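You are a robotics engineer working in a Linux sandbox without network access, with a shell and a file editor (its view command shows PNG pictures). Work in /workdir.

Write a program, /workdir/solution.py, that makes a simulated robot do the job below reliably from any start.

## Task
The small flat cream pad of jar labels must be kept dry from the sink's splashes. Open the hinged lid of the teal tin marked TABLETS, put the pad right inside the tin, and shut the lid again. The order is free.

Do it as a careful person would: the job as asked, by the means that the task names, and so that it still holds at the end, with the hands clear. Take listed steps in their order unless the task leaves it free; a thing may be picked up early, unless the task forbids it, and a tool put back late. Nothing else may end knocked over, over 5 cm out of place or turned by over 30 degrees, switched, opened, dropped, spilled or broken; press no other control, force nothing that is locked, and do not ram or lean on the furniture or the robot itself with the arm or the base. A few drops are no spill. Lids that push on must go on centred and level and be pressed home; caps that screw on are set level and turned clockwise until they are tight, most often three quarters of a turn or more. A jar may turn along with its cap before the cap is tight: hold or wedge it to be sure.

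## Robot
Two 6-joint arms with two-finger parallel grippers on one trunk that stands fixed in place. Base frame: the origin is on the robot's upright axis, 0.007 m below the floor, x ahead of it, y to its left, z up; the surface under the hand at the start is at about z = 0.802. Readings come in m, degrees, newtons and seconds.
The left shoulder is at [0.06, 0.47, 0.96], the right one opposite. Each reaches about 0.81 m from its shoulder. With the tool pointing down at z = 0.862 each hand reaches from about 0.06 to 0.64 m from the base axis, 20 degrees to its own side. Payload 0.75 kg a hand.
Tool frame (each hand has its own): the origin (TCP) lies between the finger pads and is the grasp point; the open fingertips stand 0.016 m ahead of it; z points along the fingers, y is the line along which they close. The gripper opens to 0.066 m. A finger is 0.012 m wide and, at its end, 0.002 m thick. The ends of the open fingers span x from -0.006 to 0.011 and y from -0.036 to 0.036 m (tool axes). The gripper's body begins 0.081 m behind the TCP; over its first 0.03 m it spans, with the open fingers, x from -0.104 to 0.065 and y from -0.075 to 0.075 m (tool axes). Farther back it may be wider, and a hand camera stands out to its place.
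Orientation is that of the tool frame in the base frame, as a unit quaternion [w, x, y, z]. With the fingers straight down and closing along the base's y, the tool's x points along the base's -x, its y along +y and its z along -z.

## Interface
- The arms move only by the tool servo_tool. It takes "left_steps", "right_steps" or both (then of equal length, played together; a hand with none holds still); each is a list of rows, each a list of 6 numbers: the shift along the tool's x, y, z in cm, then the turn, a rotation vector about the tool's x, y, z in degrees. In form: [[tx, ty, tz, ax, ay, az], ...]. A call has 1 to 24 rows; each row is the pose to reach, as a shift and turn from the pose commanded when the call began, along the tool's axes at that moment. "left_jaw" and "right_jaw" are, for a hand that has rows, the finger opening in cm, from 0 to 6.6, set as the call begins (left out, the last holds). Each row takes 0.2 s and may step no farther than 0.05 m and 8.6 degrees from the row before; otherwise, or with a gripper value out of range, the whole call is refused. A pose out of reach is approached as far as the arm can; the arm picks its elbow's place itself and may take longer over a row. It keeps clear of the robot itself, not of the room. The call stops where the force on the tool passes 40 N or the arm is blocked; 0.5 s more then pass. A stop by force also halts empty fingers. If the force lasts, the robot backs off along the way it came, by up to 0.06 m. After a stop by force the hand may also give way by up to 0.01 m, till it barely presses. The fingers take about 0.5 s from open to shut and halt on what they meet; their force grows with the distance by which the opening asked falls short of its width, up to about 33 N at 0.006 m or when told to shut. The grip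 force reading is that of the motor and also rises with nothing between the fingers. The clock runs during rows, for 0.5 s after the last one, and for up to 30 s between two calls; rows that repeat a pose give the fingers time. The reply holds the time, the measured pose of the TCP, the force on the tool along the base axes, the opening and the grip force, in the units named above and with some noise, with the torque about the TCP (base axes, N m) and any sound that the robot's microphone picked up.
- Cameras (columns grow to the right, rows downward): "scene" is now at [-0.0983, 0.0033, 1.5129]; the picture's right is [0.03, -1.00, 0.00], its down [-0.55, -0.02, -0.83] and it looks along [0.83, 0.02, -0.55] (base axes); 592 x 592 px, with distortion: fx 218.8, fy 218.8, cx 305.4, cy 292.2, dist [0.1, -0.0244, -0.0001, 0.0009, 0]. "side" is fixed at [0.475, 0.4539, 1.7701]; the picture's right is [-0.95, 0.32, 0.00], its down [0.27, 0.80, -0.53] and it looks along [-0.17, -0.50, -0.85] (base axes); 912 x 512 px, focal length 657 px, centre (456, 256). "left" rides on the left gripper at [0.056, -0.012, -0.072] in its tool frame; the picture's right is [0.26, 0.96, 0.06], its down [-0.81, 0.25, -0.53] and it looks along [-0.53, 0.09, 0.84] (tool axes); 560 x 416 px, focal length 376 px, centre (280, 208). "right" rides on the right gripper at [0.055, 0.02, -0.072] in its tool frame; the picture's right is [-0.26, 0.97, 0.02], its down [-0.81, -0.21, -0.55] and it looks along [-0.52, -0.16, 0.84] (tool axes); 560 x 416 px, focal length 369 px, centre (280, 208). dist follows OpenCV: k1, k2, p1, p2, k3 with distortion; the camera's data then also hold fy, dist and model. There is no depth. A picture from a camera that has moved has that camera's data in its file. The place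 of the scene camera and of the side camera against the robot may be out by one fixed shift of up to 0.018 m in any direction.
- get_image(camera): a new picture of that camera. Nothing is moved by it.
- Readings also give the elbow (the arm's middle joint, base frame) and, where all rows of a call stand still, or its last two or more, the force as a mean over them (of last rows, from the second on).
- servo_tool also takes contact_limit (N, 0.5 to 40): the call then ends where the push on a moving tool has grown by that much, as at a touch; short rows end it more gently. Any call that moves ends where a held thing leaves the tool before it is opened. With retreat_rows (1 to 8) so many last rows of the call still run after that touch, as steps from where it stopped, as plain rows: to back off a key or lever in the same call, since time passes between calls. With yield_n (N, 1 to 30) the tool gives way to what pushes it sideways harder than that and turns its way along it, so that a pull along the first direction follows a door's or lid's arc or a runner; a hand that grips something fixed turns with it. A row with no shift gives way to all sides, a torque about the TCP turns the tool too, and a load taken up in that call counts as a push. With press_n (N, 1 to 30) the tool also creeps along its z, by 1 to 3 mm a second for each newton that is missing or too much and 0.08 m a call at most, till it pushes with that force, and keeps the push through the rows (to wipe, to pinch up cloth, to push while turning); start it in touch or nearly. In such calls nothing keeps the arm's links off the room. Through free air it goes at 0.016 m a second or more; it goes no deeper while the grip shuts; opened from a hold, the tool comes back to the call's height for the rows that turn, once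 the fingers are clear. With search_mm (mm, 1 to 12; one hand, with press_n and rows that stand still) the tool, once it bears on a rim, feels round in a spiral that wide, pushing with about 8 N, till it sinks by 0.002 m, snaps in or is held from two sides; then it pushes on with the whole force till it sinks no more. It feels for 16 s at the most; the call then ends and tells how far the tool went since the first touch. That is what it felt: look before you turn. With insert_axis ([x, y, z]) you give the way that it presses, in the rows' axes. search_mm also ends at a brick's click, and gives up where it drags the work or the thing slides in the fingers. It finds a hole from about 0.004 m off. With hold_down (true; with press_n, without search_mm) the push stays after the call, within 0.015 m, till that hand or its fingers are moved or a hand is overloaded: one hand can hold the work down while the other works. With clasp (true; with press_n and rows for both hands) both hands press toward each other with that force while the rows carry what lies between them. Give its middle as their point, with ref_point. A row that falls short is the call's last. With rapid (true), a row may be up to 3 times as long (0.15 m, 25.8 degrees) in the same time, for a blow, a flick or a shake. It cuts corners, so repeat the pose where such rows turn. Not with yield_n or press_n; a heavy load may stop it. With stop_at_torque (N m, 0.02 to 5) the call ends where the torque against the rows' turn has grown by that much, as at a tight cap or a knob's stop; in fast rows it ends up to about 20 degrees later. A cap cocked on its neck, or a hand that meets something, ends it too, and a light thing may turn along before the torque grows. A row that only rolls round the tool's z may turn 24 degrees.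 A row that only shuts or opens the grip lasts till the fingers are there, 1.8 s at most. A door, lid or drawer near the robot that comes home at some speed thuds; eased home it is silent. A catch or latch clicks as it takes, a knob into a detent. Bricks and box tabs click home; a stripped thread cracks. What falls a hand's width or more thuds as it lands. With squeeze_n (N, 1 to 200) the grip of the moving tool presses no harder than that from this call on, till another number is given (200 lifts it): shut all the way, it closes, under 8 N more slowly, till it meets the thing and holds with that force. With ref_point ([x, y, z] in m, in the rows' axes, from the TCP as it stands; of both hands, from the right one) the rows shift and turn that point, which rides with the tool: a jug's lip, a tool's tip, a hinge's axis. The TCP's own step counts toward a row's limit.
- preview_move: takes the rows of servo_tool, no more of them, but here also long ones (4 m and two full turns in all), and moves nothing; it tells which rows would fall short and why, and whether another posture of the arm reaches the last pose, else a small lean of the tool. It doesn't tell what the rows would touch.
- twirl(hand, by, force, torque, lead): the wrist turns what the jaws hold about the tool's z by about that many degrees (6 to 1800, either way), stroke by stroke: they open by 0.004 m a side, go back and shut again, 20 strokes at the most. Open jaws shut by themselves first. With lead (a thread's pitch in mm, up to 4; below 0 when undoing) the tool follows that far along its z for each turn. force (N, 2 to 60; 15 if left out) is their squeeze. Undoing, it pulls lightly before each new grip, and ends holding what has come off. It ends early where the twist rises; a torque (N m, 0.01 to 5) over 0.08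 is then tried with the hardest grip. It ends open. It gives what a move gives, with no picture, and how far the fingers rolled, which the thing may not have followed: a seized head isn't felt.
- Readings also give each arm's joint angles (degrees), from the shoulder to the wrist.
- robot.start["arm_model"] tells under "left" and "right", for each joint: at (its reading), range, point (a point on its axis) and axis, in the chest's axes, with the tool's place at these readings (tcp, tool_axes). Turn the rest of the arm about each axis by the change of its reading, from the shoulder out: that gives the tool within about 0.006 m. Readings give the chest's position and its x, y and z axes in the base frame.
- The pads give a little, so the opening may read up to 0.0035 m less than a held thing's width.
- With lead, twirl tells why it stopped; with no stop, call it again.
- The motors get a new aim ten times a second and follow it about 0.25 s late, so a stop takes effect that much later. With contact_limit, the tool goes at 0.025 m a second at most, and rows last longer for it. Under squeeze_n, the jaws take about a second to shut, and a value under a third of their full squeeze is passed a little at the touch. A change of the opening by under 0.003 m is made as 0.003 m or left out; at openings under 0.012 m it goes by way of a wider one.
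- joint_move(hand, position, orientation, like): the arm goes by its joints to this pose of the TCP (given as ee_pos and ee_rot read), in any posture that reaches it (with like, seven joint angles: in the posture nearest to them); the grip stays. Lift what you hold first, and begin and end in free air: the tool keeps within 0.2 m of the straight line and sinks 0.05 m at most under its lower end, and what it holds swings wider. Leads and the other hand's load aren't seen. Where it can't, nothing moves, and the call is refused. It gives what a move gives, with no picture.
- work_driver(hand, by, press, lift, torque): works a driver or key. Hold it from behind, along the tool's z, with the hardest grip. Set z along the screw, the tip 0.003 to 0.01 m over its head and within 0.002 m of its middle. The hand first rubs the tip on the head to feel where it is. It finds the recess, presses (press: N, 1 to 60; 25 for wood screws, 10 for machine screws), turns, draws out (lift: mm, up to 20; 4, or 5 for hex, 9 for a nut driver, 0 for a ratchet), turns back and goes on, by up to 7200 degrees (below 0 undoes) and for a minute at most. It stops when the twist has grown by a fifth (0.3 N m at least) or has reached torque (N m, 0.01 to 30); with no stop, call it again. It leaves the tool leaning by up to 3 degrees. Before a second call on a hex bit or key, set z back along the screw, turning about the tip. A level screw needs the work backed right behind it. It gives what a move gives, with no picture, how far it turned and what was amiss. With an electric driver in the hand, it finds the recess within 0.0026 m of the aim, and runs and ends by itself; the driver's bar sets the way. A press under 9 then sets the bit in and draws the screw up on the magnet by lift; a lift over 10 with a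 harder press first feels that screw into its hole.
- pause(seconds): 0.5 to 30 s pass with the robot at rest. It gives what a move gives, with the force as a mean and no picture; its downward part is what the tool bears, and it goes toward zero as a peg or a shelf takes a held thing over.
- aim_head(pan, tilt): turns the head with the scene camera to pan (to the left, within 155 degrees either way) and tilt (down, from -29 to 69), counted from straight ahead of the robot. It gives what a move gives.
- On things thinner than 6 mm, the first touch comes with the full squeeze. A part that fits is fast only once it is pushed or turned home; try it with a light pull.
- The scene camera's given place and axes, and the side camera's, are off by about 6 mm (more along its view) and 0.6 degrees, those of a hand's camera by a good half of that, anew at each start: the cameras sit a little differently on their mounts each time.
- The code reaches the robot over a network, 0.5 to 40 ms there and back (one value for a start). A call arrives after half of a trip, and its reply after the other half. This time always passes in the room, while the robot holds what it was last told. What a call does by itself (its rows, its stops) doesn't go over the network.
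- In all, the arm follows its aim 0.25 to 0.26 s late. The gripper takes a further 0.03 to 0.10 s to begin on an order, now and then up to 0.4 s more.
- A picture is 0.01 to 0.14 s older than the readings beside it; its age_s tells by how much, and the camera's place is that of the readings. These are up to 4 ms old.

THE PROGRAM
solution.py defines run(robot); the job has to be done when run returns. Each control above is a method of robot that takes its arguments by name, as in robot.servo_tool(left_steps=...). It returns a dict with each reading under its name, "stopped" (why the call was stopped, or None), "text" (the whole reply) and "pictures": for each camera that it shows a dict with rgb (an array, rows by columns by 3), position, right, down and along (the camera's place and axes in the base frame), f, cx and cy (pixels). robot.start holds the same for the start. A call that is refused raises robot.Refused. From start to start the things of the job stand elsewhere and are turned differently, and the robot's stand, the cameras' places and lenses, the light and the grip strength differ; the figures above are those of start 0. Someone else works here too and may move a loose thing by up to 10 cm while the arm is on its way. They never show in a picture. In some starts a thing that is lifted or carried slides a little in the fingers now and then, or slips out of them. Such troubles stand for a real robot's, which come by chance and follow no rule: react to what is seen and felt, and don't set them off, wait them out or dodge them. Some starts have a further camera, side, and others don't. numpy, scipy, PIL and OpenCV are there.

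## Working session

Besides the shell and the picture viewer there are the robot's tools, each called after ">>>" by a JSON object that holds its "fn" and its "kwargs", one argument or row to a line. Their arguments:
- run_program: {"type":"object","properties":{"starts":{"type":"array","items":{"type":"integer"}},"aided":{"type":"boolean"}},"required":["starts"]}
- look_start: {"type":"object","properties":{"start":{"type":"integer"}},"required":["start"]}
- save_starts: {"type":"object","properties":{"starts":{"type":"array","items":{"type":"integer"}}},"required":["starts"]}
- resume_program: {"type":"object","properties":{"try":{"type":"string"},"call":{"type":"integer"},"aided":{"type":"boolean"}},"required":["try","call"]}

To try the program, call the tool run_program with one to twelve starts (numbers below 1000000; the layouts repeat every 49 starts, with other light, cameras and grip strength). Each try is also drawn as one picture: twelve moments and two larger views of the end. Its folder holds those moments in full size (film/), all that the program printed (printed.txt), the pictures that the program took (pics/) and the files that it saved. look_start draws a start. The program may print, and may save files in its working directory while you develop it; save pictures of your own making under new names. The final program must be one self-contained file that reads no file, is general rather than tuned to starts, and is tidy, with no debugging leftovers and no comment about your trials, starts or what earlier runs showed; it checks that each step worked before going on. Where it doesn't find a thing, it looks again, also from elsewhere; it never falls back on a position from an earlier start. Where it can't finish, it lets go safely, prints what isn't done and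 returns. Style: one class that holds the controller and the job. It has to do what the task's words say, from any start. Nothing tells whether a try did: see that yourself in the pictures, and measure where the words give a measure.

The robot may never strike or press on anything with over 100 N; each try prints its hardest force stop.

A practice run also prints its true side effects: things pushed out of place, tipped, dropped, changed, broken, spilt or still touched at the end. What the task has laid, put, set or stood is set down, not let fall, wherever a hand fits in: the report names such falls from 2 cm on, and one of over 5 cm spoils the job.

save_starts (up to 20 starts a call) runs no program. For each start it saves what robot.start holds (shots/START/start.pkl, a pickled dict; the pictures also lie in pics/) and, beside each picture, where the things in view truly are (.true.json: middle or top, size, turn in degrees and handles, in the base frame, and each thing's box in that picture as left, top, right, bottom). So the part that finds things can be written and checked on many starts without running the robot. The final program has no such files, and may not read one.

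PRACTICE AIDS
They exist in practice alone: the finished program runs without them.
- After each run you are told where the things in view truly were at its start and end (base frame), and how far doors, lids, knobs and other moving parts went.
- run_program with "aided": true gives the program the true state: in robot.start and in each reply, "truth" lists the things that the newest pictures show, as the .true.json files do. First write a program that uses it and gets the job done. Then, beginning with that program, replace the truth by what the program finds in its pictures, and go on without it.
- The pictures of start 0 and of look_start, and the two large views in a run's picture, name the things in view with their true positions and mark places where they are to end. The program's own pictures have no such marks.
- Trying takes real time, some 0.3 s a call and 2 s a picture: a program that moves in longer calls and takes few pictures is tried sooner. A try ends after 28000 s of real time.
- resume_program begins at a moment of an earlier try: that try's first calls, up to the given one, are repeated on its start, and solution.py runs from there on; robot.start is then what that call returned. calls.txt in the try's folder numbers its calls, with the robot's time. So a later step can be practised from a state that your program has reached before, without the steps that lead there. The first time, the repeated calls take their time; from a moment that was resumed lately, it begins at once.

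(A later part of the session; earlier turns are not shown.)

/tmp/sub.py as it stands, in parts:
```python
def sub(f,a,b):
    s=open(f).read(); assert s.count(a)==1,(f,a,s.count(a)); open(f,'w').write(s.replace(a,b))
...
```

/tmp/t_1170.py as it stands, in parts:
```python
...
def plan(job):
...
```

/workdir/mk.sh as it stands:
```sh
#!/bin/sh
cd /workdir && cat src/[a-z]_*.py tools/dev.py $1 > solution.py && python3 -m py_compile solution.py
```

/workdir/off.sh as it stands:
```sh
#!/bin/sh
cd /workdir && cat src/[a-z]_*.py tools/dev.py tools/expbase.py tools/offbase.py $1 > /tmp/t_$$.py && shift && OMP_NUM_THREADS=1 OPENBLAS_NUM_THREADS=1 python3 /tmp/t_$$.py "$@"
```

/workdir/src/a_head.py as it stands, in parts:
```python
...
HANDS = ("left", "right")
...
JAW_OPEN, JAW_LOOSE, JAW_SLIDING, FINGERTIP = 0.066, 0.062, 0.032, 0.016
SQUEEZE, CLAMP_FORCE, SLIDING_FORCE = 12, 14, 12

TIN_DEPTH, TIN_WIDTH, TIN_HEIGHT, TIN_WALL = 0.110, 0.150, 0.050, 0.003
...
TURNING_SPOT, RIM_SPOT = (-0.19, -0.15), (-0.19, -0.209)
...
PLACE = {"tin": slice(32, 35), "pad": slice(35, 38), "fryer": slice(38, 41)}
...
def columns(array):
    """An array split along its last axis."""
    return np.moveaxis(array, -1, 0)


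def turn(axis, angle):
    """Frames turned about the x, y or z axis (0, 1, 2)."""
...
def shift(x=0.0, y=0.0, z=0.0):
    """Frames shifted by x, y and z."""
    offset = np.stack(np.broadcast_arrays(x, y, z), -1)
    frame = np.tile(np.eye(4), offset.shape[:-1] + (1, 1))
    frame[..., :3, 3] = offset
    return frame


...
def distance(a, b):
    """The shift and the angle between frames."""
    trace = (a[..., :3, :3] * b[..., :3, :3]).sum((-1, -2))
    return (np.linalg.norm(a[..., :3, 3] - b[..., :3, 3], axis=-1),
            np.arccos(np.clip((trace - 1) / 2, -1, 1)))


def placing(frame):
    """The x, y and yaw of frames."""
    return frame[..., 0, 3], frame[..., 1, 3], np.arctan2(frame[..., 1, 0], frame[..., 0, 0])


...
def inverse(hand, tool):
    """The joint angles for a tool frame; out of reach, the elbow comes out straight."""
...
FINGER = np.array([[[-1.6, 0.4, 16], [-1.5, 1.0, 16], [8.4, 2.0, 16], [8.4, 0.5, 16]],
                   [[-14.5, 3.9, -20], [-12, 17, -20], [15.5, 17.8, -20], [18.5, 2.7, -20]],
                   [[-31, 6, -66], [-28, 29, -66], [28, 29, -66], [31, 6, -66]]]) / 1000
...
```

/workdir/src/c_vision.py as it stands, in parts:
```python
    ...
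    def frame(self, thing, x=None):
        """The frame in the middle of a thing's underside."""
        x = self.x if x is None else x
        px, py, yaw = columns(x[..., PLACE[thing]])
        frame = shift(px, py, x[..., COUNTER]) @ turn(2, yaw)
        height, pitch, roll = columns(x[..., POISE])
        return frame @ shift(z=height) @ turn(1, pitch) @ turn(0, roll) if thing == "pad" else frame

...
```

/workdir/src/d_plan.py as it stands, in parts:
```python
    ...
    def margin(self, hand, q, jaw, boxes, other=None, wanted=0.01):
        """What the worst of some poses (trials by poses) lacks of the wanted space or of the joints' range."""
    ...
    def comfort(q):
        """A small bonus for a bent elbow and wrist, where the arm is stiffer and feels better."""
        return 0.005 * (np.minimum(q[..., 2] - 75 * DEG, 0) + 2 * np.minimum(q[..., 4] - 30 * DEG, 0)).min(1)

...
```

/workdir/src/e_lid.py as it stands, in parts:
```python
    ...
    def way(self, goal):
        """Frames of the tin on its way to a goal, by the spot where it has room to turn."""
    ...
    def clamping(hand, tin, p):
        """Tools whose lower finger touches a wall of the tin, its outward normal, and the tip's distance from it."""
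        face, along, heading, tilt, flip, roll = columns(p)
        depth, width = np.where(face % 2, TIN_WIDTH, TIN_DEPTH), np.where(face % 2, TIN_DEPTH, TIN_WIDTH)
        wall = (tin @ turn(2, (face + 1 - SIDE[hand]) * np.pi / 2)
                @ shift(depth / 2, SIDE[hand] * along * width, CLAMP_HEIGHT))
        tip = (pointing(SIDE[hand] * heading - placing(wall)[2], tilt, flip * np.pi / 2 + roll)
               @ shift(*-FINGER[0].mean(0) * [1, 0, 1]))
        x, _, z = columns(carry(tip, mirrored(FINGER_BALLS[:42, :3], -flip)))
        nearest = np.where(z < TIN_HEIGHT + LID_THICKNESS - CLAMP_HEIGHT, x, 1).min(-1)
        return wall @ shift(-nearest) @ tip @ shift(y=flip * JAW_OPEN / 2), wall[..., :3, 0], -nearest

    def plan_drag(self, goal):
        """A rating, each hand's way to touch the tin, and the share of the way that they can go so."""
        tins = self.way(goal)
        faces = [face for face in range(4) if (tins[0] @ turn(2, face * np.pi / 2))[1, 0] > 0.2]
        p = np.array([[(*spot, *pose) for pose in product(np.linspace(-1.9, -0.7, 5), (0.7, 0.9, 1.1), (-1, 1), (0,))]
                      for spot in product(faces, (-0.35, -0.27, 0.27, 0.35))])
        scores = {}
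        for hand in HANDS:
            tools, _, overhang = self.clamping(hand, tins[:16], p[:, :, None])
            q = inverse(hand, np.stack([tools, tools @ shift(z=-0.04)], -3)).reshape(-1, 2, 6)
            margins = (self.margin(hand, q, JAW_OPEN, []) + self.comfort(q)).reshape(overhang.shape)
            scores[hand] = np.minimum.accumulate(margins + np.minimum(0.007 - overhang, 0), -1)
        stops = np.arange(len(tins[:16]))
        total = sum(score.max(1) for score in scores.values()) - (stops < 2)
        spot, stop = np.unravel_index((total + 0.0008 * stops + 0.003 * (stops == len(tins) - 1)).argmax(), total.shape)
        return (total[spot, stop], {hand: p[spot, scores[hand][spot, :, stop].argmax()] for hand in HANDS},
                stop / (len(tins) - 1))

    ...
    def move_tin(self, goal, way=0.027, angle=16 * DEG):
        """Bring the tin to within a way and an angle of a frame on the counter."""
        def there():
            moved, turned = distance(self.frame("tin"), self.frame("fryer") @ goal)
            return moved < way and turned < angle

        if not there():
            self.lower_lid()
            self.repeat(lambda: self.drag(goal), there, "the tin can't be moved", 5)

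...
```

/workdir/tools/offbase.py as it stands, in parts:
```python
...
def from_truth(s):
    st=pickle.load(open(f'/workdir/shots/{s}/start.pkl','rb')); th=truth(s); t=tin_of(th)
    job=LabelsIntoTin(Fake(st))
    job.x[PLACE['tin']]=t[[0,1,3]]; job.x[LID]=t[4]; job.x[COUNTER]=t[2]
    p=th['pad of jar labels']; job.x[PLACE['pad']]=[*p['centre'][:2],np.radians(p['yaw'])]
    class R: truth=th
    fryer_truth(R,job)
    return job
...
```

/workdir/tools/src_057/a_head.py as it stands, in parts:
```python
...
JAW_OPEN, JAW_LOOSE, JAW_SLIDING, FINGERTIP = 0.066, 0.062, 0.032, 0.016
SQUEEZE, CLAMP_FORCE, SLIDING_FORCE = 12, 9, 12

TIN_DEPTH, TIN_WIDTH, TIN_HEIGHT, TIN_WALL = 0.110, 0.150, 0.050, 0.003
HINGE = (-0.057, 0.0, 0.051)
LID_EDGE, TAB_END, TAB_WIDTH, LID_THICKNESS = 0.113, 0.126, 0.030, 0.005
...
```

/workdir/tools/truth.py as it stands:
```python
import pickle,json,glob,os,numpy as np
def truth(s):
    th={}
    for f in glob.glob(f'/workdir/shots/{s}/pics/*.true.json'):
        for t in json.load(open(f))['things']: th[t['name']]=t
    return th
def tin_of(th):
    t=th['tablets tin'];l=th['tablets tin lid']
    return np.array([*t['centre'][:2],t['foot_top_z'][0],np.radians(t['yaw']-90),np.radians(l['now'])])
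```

```bash
cd /workdir && cat tools/offbase.py tools/expbase.py; cat tools/dev.py; ls tools; ls /tmp/*.py | head -50; cat /tmp/sub.py
```

```text
import glob,sys,os
exec(open('/workdir/tools/truth.py').read())
class Fake:
    Refused=Exception
    def __init__(s,st): s.start=st; s.log=[0]
def from_truth(s):
    st=pickle.load(open(f'/workdir/shots/{s}/start.pkl','rb')); th=truth(s); t=tin_of(th)
    job=LabelsIntoTin(Fake(st))
    job.x[PLACE['tin']]=t[[0,1,3]]; job.x[LID]=t[4]; job.x[COUNTER]=t[2]
    p=th['pad of jar labels']; job.x[PLACE['pad']]=[*p['centre'][:2],np.radians(p['yaw'])]
    class R: truth=th
    fryer_truth(R,job)
    return job
def replay(run):
    """Yields (job, view, truth) for each hand picture of a logged run, with the doubt loosened as a run would."""
    L=pickle.load(open(f'/workdir/runs/{run}/log.pkl','rb')); rec=Rec(Fake(L[0])); job=LabelsIntoTin(rec)
    for h in HANDS: job.observe('fingers',dict(L[0]['pictures'][h],camera=h,joints=job.read_joints(h),jaw=job.jaw(h)),.4)
    first=True
    for i,r in enumerate(L[1:],1):
        rec.see(r); n,k=r['_call']
        if n=='get_image':
            c=k['camera']
            if first:
                first=False; t=rec.tin(); job.x[PLACE['tin']]=t[:3]; job.x[LID]=t[3]; job.x[COUNTER]=t[4]; job.forget(np.r_[PLACE['tin'],LID,COUNTER],[.002,.002,.02,.02,.001]); job.x[PLACE['pad']]=rec.pad(); fryer_truth(rec,job)
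            v=dict(r['pictures'][c],camera=c)
            if c in HANDS: v.update(joints=job.read_joints(c),jaw=job.jaw(c))
            yield i,job,v,rec
        elif 'left_ee_pos' in r:
            old={h:job.tool(h) for h in HANDS}; job.reading=r
            for h in HANDS:
                m,t=distance(old[h],job.tool(h))
                if m>.001: job.loosen(OFFSETS[h],JOINT_DRIFT*np.sqrt(min(m+.2*t+.01,.5)))
def sheet(ims,n,scale,out='/workdir/v/a.png'):
    ims=[cv2.resize(im,None,fx=scale,fy=scale,interpolation=cv2.INTER_AREA) for im in ims]
    while len(ims)%n: ims.append(ims[0]*0)
    cv2.imwrite(out,np.vstack([np.hstack(ims[i:i+n]) for i in range(0,len(ims),n)]))
LabelsIntoTin.offline=True

def _forget(job,i,s): job.P=forgotten(job.P,i,s)
LabelsIntoTin.forget=_forget

def states(run):
    """Yields (job, state) for each locate or refine of a run."""
    job=from_truth(0)
    for s in pickle.load(open(f'/workdir/runs/{run}/states.pkl','rb')):
        job.x,job.P,job.front_votes,job.seen,job.bracket,job.reading=s['x'].copy(),s['P'].copy(),s['votes'],set(s['seen']),s['bracket'],s['reading']
        yield job,s
def begin(robot):
    rec=Rec(robot); job=LabelsIntoTin(rec)
    for h in HANDS:
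        job.observe('fingers',dict(robot.start['pictures'][h],camera=h,joints=job.read_joints(h),jaw=job.jaw(h)),.4)
    for h in HANDS:
        job.line(h,shift(.25,.45*SIDE[h],1.16)@pointing(0,0),.035)
    rec.aim_head(pan=5,tilt=45); v=job.take('scene')
    t=rec.tin(); job.x[PLACE['tin']]=t[:3]; job.x[LID]=t[3]; job.x[COUNTER]=t[4]; job.forget(np.r_[PLACE['tin'],LID,COUNTER],[.002,.002,.02,.02,.001])
    job.x[PLACE['pad']]=rec.pad(); job.forget(PLACE['pad'],[.002,.002,.02])
    return rec,job
def show(rec,job,h,tag):
    job.take('scene'); t=rec.truth['tablets tin']; r=job.reading
    print(len(rec.log)-1,tag,'tin',t['centre'],t['yaw'],t.get('tilt'),'lid',rec.truth['tablets tin lid']['now'],'F',r[h+'_force'],r.get('sound') or '')
def jm(job,h,T): 
    q=inverse(h,T); return job.drive({h:[q]})
def jac(h,q):
    T=forward(h,q); J=[]
    for j in range(6):
        U=forward(h,q+1e-6*np.eye(6)[j]); J.append(np.r_[(U-T)[:3,3],Rotation.from_matrix(U[:3,:3]@T[:3,:3].T).as_rotvec()]/1e-6)
    return np.array(J).T
def fryer_truth(rec,job):
    a,b=(rec.truth.get(n+' fryer dial') for n in ('left','right'))
    if not (a or b): a=dict(centre=[.68,.17])
    a=np.array(a['centre'][:2]) if a else np.array(b['centre'][:2])+[0,.175]; b=np.array(b['centre'][:2]) if b else a-[0,.175]; d=a-b
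    job.x[PLACE['fryer']]=[*(a+b)/2,np.arctan2(d[1],d[0])-np.pi/2]


import pickle, time
np.set_printoptions(precision=4, suppress=True, linewidth=170)
class Rec:
    def __init__(s, robot):
        s.r = robot; s.start = robot.start; s.log = [robot.start]; s.Refused = robot.Refused; s.truth = {}; s.states = []; s.see(robot.start)
    def see(s, r):
        for t in (r.get('truth') or []):
            if isinstance(t, dict): s.truth[t['name']] = t
    def __getattr__(s, name):
        def f(**k):
            r = getattr(s.r, name)(**k); s.see(r); s.log.append(dict(r, _call=(name, k)))
            if r.get('stopped'): open('fits.txt', 'a').write(f"{len(s.log) - 1} STOP {r['stopped'][:70]} {r['left_force']} {r['right_force']}\n")
            for l in r.get('text', '').split('\n'):
                if 'sound' in l.lower() or 'heard' in l.lower(): open('fits.txt', 'a').write(f"{len(s.log) - 1} {l}\n")
            return r
        return f
    def tin(s):
        t = s.truth['tablets tin']; l = s.truth['tablets tin lid']
        return np.array([*t['centre'][:2], np.radians(t['yaw'] - 90), np.radians(l['now']), t['foot_top_z'][0]])
    def pad(s):
        t = s.truth['pad of jar labels']; return np.array([*t['centre'][:2], np.radians(t['yaw'])])
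def draw(job, d):
    thing, view, x, points, found, miss, clarity = d[:7]
    im = (255 * (view['rgb'][:, :, ::-1] / 255.) ** .7).astype('u1').copy(); k = 1; o = np.zeros(2)
    if view['camera'] == 'scene':
        k = 1 if thing == 'fryer' else 4; o = points.mean(0) - np.array([280, 208]) / k
        im = cv2.warpAffine(im, np.array([[k, 0, -k * o[0]], [0, k, -k * o[1]]]), (560, 416), flags=cv2.INTER_CUBIC)
    for X in job.parts(thing, view, x)[:3]:
        cv2.polylines(im, [cv2.convexHull(((job.project(view, x, X)[0].clip(-4000, 4000) - o) * k * 16).astype('i4'))], True, (0, 0, 255), 1, cv2.LINE_AA, 4)
    for q, m, c in zip((found - o) * k, miss, clarity):
        if c > 0: cv2.circle(im, tuple(q.round().astype(int)), 1, (0, 255, 0) if abs(m) < 1.6 else (255, 0, 255), -1)
    return im
def note(job, what, *a):
    n = len(job.robot.log) - 1
    if what == 'observe':
        thing, cam, share, x, shares = a; d = job.dbg.get(x.tobytes()); job.dbg = {}
        s = f'{n} {thing}/{cam} {shares}'
        if thing == 'fingers': s += ' mount %s' % np.round(x[MOUNT[cam]][:3] * 1000, 1)
        else:
            s += ' at %.3f %.3f %.0f z0 %.3f lid %.1f' % (*x[PLACE[thing]][:2], x[PLACE[thing]][2] / DEG, x[COUNTER], x[LID] / DEG)
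            if thing == 'pad': s += ' poise %s' % np.round(x[POISE] * [1000, 1 / DEG, 1 / DEG])
            if cam in HANDS and d:
                rel = lambda x: (np.linalg.inv(job.frame(thing, x)) @ job.view_tool(d[1], x))[:3, 3]
                s += ' rel %s' % np.round((rel(x) - rel(job.x)) * 1000)
        if d: s += ' S%.0f' % d[7]
        job.last = s; job.im = d and draw(job, d)
        if not hasattr(job, 'offline'):
            open('fits.txt', 'a').write(s + '\n')
            if d: cv2.imwrite(f'fit_{n:03d}_{thing}_{cam}.jpg', job.im)
    elif not hasattr(job, 'offline'): open('fits.txt', 'a').write(' '.join(map(str, (n, what, *a))) + '\n')
LabelsIntoTin.note = note
def probe(job, tag, goals):
    rec = job.robot; F = job.frame('tin')[:3, :3].T; I = lambda v: ','.join('%.0f' % a for a in v); s = ''
    for h, T in goals.items(): s += f" {h[0]} {I(F @ (job.tool(h) - T)[:3, 3] * 1000)} F {I(F @ job.reading[h + '_force'])} w {job.jaw(h) * 1000:.1f}"
    if rec.truth:
        rec.see(rec.r.get_image(camera='scene')); rec.log.append(dict(_call=('probe', 0))); t = rec.truth['tablets tin']
        s += f" | tin {t['centre']} {t['yaw']} {t.get('tilt', '')} lid {rec.truth['tablets tin lid']['now']}"
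    job.note(tag, s)
LabelsIntoTin.probe = probe
def keeping(f):
    def g(job, thing, view):
        if hasattr(job.robot, 'states'): job.robot.states.append(dict(n=len(job.robot.log) - 1, how=f.__name__, thing=thing, view=view, x=job.x.copy(), P=job.P.copy(), votes=job.front_votes, seen=set(job.seen), bracket=job.bracket, reading={k: v for k, v in job.reading.items() if k != 'pictures'}, truth=dict(job.robot.truth)))
        return f(job, thing, view)
    return g
LabelsIntoTin.locate = keeping(LabelsIntoTin.locate); LabelsIntoTin.refine = keeping(LabelsIntoTin.refine)
def run(robot):
    rec = Rec(robot); t0 = time.time(); c0 = time.process_time()
    try: LabelsIntoTin(rec).work()
    finally:
        pickle.dump(rec.states, open('states.pkl', 'wb')); pickle.dump(rec.log, open('log.pkl', 'wb')); open('fits.txt', 'a').write('%d calls %.0f s cpu %.0f\n' % (len(rec.log), time.time() - t0, time.process_time() - c0))
base.py
calls.py
carries.py
cat.sh
data.py
dev.py
e038.txt
e_lid_pinch.txt
e_lid_twist.txt
e_lid_vhold.txt
e_lid_w2.txt
ev.sh
expbase.py
f_pad_relay.txt
f_pad_relay2.txt
fs.py
lg.py
mont.py
off1.py
offbase.py
pr.sh
slips.py
src_057
summ.py
summ2.py
tile.py
truth.py
vis.py
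/tmp/a.py
/tmp/b.py
/tmp/d.py
/tmp/e.py
/tmp/e_lid_vhold.py
/tmp/f.py
/tmp/fa.py
/tmp/fb.py
/tmp/g.py
/tmp/g2.py
/tmp/h.py
/tmp/k.py
/tmp/k2.py
/tmp/k3.py
/tmp/k4.py
/tmp/m.py
/tmp/mkr.py
/tmp/o.py
/tmp/o1.py
/tmp/o2.py
/tmp/p.py
/tmp/pi.py
/tmp/q.py
/tmp/rp.py
/tmp/sl.py
/tmp/sub.py
/tmp/sv.py
/tmp/sv2.py
/tmp/t.py
/tmp/t_1134.py
/tmp/t_1170.py
/tmp/t_1192.py
/tmp/t_1374.py
/tmp/t_1398.py
/tmp/t_1417.py
/tmp/t_1740.py
/tmp/t_1758.py
/tmp/t_1864.py
/tmp/t_2026.py
/tmp/t_2047.py
/tmp/t_2497.py
/tmp/t_2520.py
/tmp/t_2614.py
/tmp/t_2637.py
/tmp/t_2665.py
/tmp/t_2666.py
/tmp/t_2690.py
/tmp/t_2691.py
/tmp/t_2714.py
/tmp/t_2715.py
def sub(f,a,b):
    s=open(f).read(); assert s.count(a)==1,(f,a,s.count(a)); open(f,'w').write(s.replace(a,b))
A,B,C,D,E,F,G=['/workdir/src/%s.py'%n for n in 'a_head b_arm c_vision d_plan e_lid f_pad g_job'.split()]
```

```bash
cd /workdir && cat > /tmp/dt.py <<'EOF'
import re
src=open('/workdir/src/e_lid.py').read()
def variant(tilts):
    def plan_drag(self, goal):
        tins = self.way(goal)
        faces = [face for face in range(4) if (tins[0] @ turn(2, face * np.pi / 2))[1, 0] > 0.2]
        p = np.array([[(*spot, *pose) for pose in product(np.linspace(-1.9, -0.7, 5), tilts, (-1, 1), (0,))]
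                      for spot in product(faces, (-0.35, -0.27, 0.27, 0.35))])
        scores = {}
        for hand in HANDS:
            tools, _, overhang = self.clamping(hand, tins[:16], p[:, :, None])
            q = inverse(hand, np.stack([tools, tools @ shift(z=-0.04)], -3)).reshape(-1, 2, 6)
            margins = (self.margin(hand, q, JAW_OPEN, []) + self.comfort(q)).reshape(overhang.shape)
            scores[hand] = np.minimum.accumulate(margins + np.minimum(0.007 - overhang, 0), -1)
        stops = np.arange(len(tins[:16]))
        total = sum(score.max(1) for score in scores.values()) - (stops < 2)
        spot, stop = np.unravel_index((total + 0.0008 * stops + 0.003 * (stops == len(tins) - 1)).argmax(), total.shape)
        return (total[spot, stop], {hand: p[spot, scores[hand][spot, :, stop].argmax()] for hand in HANDS}, stop / (len(tins) - 1))
    return plan_drag
def sim(job,plan,goal):
    out=[]
    for i in range(5):
        m,t=distance(job.frame('tin'),job.frame('fryer')@goal)
        if m<.005 and t<.05: break
        s,p,sh=plan(job,goal); tins=job.way(goal); job.x[PLACE['tin']]=placing(tins[round(sh*(len(tins)-1))])
        out.append('%d(%.1f,%.1f)'%(s*1e3,p['left'][3],p['right'][3]))
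    return ' '.join(out)
for s in range(int(sys.argv[1]),49,2):
    if s in (5,8): continue
    for tilts in ((.7,.9,1.1),(.7,.8)):
        job=from_truth(s); h=np.linalg.inv(job.frame('fryer'))@job.frame('tin'); pl=variant(tilts)
        print(s,'x%.2f y%.2f'%tuple(job.x[PLACE['tin']][:2]),sim(job,pl,shift(*RIM_SPOT)@turn(2,-np.pi/2)),'|',sim(job,pl,h),flush=True)
EOF
(./off.sh /tmp/dt.py 0 > /tmp/dt0.txt 2>&1 &) ; ./off.sh /tmp/dt.py 1 > /tmp/dt1.txt 2>&1; sleep 10; cat /tmp/dt0.txt /tmp/dt1.txt | sort -s -n -k1,1
```

```text
0 x0.44 y0.04 0(0.7,0.7) -1(0.9,0.7) | -2(0.7,1.1) 0(1.1,0.7)
0 x0.44 y0.04 0(0.7,0.7) -1(0.8,0.7) | -1(0.7,0.8) 0(0.7,0.8)
1 x0.45 y-0.07 -1(0.9,0.9) -2(1.1,0.7) | -3(0.9,0.9) 0(1.1,0.9)
1 x0.45 y-0.07 0(0.8,0.8) -2(0.8,0.7) | -3(0.8,0.8) 0(0.8,0.8)
2 x0.37 y0.05 -1(0.7,0.7) | -1(0.7,0.7)
2 x0.37 y0.05 -1(0.7,0.7) | -1(0.7,0.7)
3 x0.47 y-0.06 -2(0.9,0.7) | -2(0.9,0.7)
3 x0.47 y-0.06 -2(0.8,0.7) | -2(0.8,0.7)
4 x0.51 y-0.04 -1(0.9,0.9) -1(0.9,0.7) | -2(0.9,0.7) 0(0.9,0.7)
4 x0.51 y-0.04 -1(0.8,0.8) -1(0.8,0.7) | -1(0.8,0.7) -1(0.8,0.7)
6 x0.45 y0.04 0(0.7,0.7) -1(1.1,0.7) | -2(0.7,1.1) 0(1.1,0.9)
6 x0.45 y0.04 0(0.7,0.8) -1(0.8,0.7) | -2(0.8,0.8) 0(0.7,0.8)
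7 x0.43 y-0.07 -1(1.1,0.7) | -1(1.1,0.7)
7 x0.43 y-0.07 -1(0.8,0.7) | -1(0.8,0.7)
9 x0.47 y-0.04 0(0.7,0.9) -4(0.7,0.9) | -1(0.9,0.7) 0(0.7,0.7) 0(0.7,0.9)
9 x0.47 y-0.04 0(0.8,0.8) -6(0.8,0.8) | -1(0.8,0.7) 0(0.8,0.7) 0(0.8,0.8)
10 x0.49 y-0.02 0(1.1,0.9) -7(0.7,1.1) | -1(0.9,0.7) 0(0.7,0.7) 0(1.1,0.7)
10 x0.49 y-0.02 0(0.7,0.8) -6(0.8,0.8) | -1(0.8,0.7) 0(0.7,0.7) 0(0.7,0.7)
11 x0.45 y-0.02 0(1.1,0.9) -1(1.1,0.7) | -1(0.9,0.7) 0(0.9,0.9)
11 x0.45 y-0.02 0(0.7,0.8) -1(0.8,0.7) | -1(0.8,0.7) 0(0.7,0.7)
12 x0.46 y0.05 0(0.9,0.9) 0(1.1,0.9) -1(0.9,0.7) | -1(0.9,0.7) 0(0.7,0.7) 0(1.1,0.9)
12 x0.46 y0.05 0(0.7,0.8) -1(0.7,0.8) -1(0.8,0.7) | -1(0.8,0.7) 0(0.8,0.8) 0(0.7,0.8)
13 x0.42 y-0.04 -1(0.9,0.9) -1(0.7,0.9) -1(1.1,0.7) | -1(1.1,0.7) -3(0.7,1.1)
13 x0.42 y-0.04 0(0.8,0.7) 0(0.8,0.7) -1(0.8,0.7) | -2(0.8,0.8) -3(0.8,0.8)
14 x0.48 y0.01 -1(1.1,0.7) | -1(1.1,0.7)
14 x0.48 y0.01 -1(0.8,0.7) | -1(0.8,0.7)
15 x0.37 y-0.02 -3(0.7,0.9) | -1(0.9,0.7) 0(0.7,0.7)
15 x0.37 y-0.02 -3(0.8,0.8) | -1(0.8,0.7) 0(0.7,0.7)
16 x0.48 y0.06 0(0.7,1.1) -1(0.9,0.9) -1(0.9,0.7) | -1(0.9,0.9) -1(0.7,0.9) 0(1.1,1.1)
16 x0.48 y0.06 -1(0.7,0.8) 0(0.8,0.8) -1(0.7,0.7) | -1(0.8,0.8) -1(0.7,0.8) 0(0.7,0.8)
17 x0.42 y-0.02 -3(0.7,0.9) | -1(0.9,0.7) 0(1.1,0.7)
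17 x0.42 y-0.02 -4(0.8,0.8) | -1(0.8,0.7) 0(0.8,0.8)
18 x0.35 y0.01 0(0.7,0.7) -1(0.7,0.7) | -1(0.7,0.9)
18 x0.35 y0.01 0(0.7,0.7) -1(0.7,0.7) | -2(0.8,0.8)
19 x0.49 y0.02 -1(0.7,1.1) -7(0.9,0.7) | -3(0.9,0.9) 0(0.7,1.1) -5(0.7,1.1)
19 x0.49 y0.02 -1(0.7,0.8) -3(0.8,0.8) -4(0.8,0.8) | -4(0.8,0.8) -2(0.7,0.8)
20 x0.47 y-0.04 -3(0.9,0.7) | -3(0.9,0.7)
20 x0.47 y-0.04 -3(0.8,0.7) | -3(0.8,0.7)
21 x0.39 y-0.00 0(0.7,0.9) -1(1.1,0.7) | -1(0.9,0.7) 0(0.7,0.7)
21 x0.39 y-0.00 -1(0.8,0.8) -1(0.8,0.7) | -2(0.8,0.7) 0(0.7,0.7)
22 x0.43 y0.07 -1(1.1,0.7) | -1(1.1,0.7)
22 x0.43 y0.07 -1(0.7,0.7) | -1(0.7,0.7)
23 x0.39 y-0.00 0(0.7,0.9) -5(0.7,0.9) | -1(0.9,0.7) 0(0.7,0.7) 0(0.9,0.9)
23 x0.39 y-0.00 0(0.8,0.8) -6(0.8,0.8) | -1(0.8,0.7) 0(0.8,0.7) 0(0.7,0.7)
24 x0.43 y0.06 -1(0.7,1.1) -1(1.1,0.7) | -1(1.1,0.7) 0(0.7,0.9)
24 x0.43 y0.06 0(0.7,0.8) -1(0.8,0.7) | -1(0.8,0.7) 0(0.7,0.7)
25 x0.40 y0.04 -1(0.9,0.7) | -1(0.9,0.7)
25 x0.40 y0.04 -1(0.8,0.7) | -1(0.8,0.7)
26 x0.38 y0.06 0(1.1,0.9) -1(1.1,0.7) | -1(1.1,0.7) 0(0.7,0.9)
26 x0.38 y0.06 0(0.7,0.8) -1(0.7,0.7) | -1(0.8,0.7) 0(0.7,0.7)
27 x0.53 y-0.09 -5(1.1,0.9) | -5(1.1,0.9)
27 x0.53 y-0.09 -2(0.8,0.7) -3(0.8,0.7) | -4(0.8,0.8) -2(0.8,0.7)
28 x0.49 y-0.03 -3(0.9,1.1) -2(0.9,0.7) | -2(0.9,0.9) -2(0.9,1.1)
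28 x0.49 y-0.03 -6(0.8,0.8) -2(0.8,0.7) | -3(0.8,0.8) -5(0.8,0.8)
29 x0.36 y0.07 -1(0.7,0.7) | -1(0.7,0.7)
29 x0.36 y0.07 -1(0.7,0.7) | -1(0.7,0.7)
30 x0.37 y-0.09 -1(0.9,0.7) -2(1.1,0.7) | -4(0.9,1.1)
30 x0.37 y-0.09 -1(0.8,0.7) -3(0.8,0.7) | -3(0.8,0.7) 0(0.8,0.7)
31 x0.43 y0.09 -1(0.7,1.1) -2(0.7,1.1) -1(1.1,0.7) | -1(0.7,0.7) 0(1.1,0.9) 0(1.1,0.9)
31 x0.43 y0.09 0(0.7,0.8) -1(0.7,0.8) -1(0.8,0.7) | -1(0.7,0.7) 0(0.7,0.8) 0(0.7,0.8)
32 x0.41 y0.03 0(0.9,0.9) -2(0.7,1.1) -1(0.9,0.7) | -1(0.7,0.7) 0(0.7,0.7) 0(0.9,0.7)
32 x0.41 y0.03 0(0.8,0.8) 0(0.8,0.8) -1(0.8,0.7) | -1(0.8,0.7) 0(0.8,0.8) 0(0.7,0.8)
33 x0.43 y0.01 0(1.1,0.9) -1(1.1,0.7) | -3(0.9,0.7) 0(1.1,0.7)
33 x0.43 y0.01 0(0.8,0.7) -2(0.8,0.7) | -2(0.8,0.7) 0(0.8,0.7)
34 x0.53 y-0.01 -2(0.9,0.7) | -1(0.9,0.7)
34 x0.53 y-0.01 -2(0.8,0.7) | -2(0.8,0.7)
35 x0.47 y0.03 -2(0.7,1.1) -1(0.9,0.7) | -1(0.9,0.7) -1(1.1,0.9)
35 x0.47 y0.03 -1(0.7,0.8) -1(0.7,0.7) | -1(0.8,0.7) -1(0.7,0.8)
36 x0.39 y0.03 -1(0.9,0.7) | -1(0.9,0.7)
36 x0.39 y0.03 -1(0.7,0.7) | -1(0.7,0.7)
37 x0.39 y-0.04 -3(0.9,0.9) | -1(0.9,0.7) 0(0.7,0.9)
37 x0.39 y-0.04 -6(0.8,0.8) | -1(0.8,0.7) 0(0.8,0.8)
38 x0.54 y-0.03 -1(0.9,1.1) -5(0.9,1.1) -6(0.9,0.7) | -3(0.9,0.7) -4(0.9,0.9) -3(0.9,1.1)
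38 x0.54 y-0.03 -3(0.8,0.8) -5(0.8,0.8) -2(0.8,0.8) -4(0.8,0.8) -10(0.8,0.8) | -10(0.8,0.8) -4(0.8,0.8) -4(0.8,0.8)
39 x0.45 y-0.02 0(1.1,0.9) -2(0.9,0.7) | -2(0.9,0.7) 0(1.1,0.9)
39 x0.45 y-0.02 0(0.8,0.8) -2(0.8,0.7) | -2(0.8,0.7) 0(0.8,0.7)
40 x0.52 y-0.07 -3(0.9,1.1) -2(0.9,0.7) | -2(0.9,0.7) -2(1.1,0.7)
40 x0.52 y-0.07 -2(0.8,0.7) -2(0.8,0.7) | -2(0.8,0.7) -2(0.8,0.7)
41 x0.45 y-0.01 -2(0.7,1.1) -1(1.1,0.7) | -1(1.1,0.7) -2(0.7,1.1)
41 x0.45 y-0.01 -3(0.8,0.8) -1(0.8,0.7) | -1(0.8,0.7) -3(0.8,0.8)
42 x0.52 y0.05 -1(0.9,1.1) -1(0.9,0.7) | -1(0.9,0.7) -1(1.1,1.1)
42 x0.52 y0.05 -1(0.7,0.8) -1(0.8,0.7) | -2(0.8,0.8) -1(0.7,0.8)
43 x0.41 y-0.04 -2(0.9,0.7) | -2(0.9,0.7)
43 x0.41 y-0.04 -2(0.8,0.7) | -2(0.8,0.7)
44 x0.47 y-0.00 -1(0.9,0.7) | -1(0.9,0.7)
44 x0.47 y-0.00 -1(0.8,0.7) | -1(0.8,0.7)
45 x0.48 y-0.00 -4(0.9,0.7) | -4(0.9,0.7)
45 x0.48 y-0.00 -3(0.8,0.7) | -3(0.8,0.7)
46 x0.47 y0.05 -1(0.7,0.9) -2(0.7,1.1) -1(1.1,0.7) | -1(1.1,0.7) 0(0.7,0.9) 0(0.7,0.7)
46 x0.47 y0.05 0(0.7,0.8) 0(0.7,0.8) -1(0.8,0.7) | -1(0.7,0.7) 0(0.7,0.8) 0(0.7,0.8)
47 x0.45 y-0.09 -2(1.1,0.7) | -2(1.1,0.7)
47 x0.45 y-0.09 -3(0.8,0.7) | -3(0.8,0.7)
48 x0.38 y0.14 -1(1.1,0.9) -1(0.9,0.7) | -1(0.7,0.9) 0(0.7,0.9)
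```

```bash
cd /workdir && python3 - <<'EOF'
exec(open('/tmp/sub.py').read())
sub(E,"""        p = np.array([[(*spot, *pose) for pose in product(np.linspace(-1.9, -0.7, 5), (0.7, 0.9, 1.1), (-1, 1), (0,))]""",
"""        p = np.array([[(*spot, *pose) for pose in product(np.linspace(-1.9, -0.7, 7), CLAMP_TILTS, (-1, 1))]""")
sub(E,"face, along, heading, tilt, flip, roll = columns(p)","face, along, heading, tilt, flip = columns(p)")
sub(E,"tilt, flip * np.pi / 2 + roll)\n               @ shift(*-FINGER[0].mean(0) * [1, 0, 1]))\n        x, _, z","tilt, flip * np.pi / 2)\n               @ shift(*-FINGER[0].mean(0) * [1, 0, 1]))\n        x, _, z")
sub(E,""""the tin can't be moved", 5)""",""""the tin can't be moved", 7)""")
sub(A,"SQUEEZE, CLAMP_FORCE, SLIDING_FORCE = 12, 14, 12\n","SQUEEZE, CLAMP_FORCE, SLIDING_FORCE = 12, 9, 12\n# At these tilts a fingertip meets an upright wall with its pad, which grips, and not with its smooth end.\nCLAMP_TILTS = 0.7, 0.78\n")
EOF
./mk.sh
```

```text
(no output)
```

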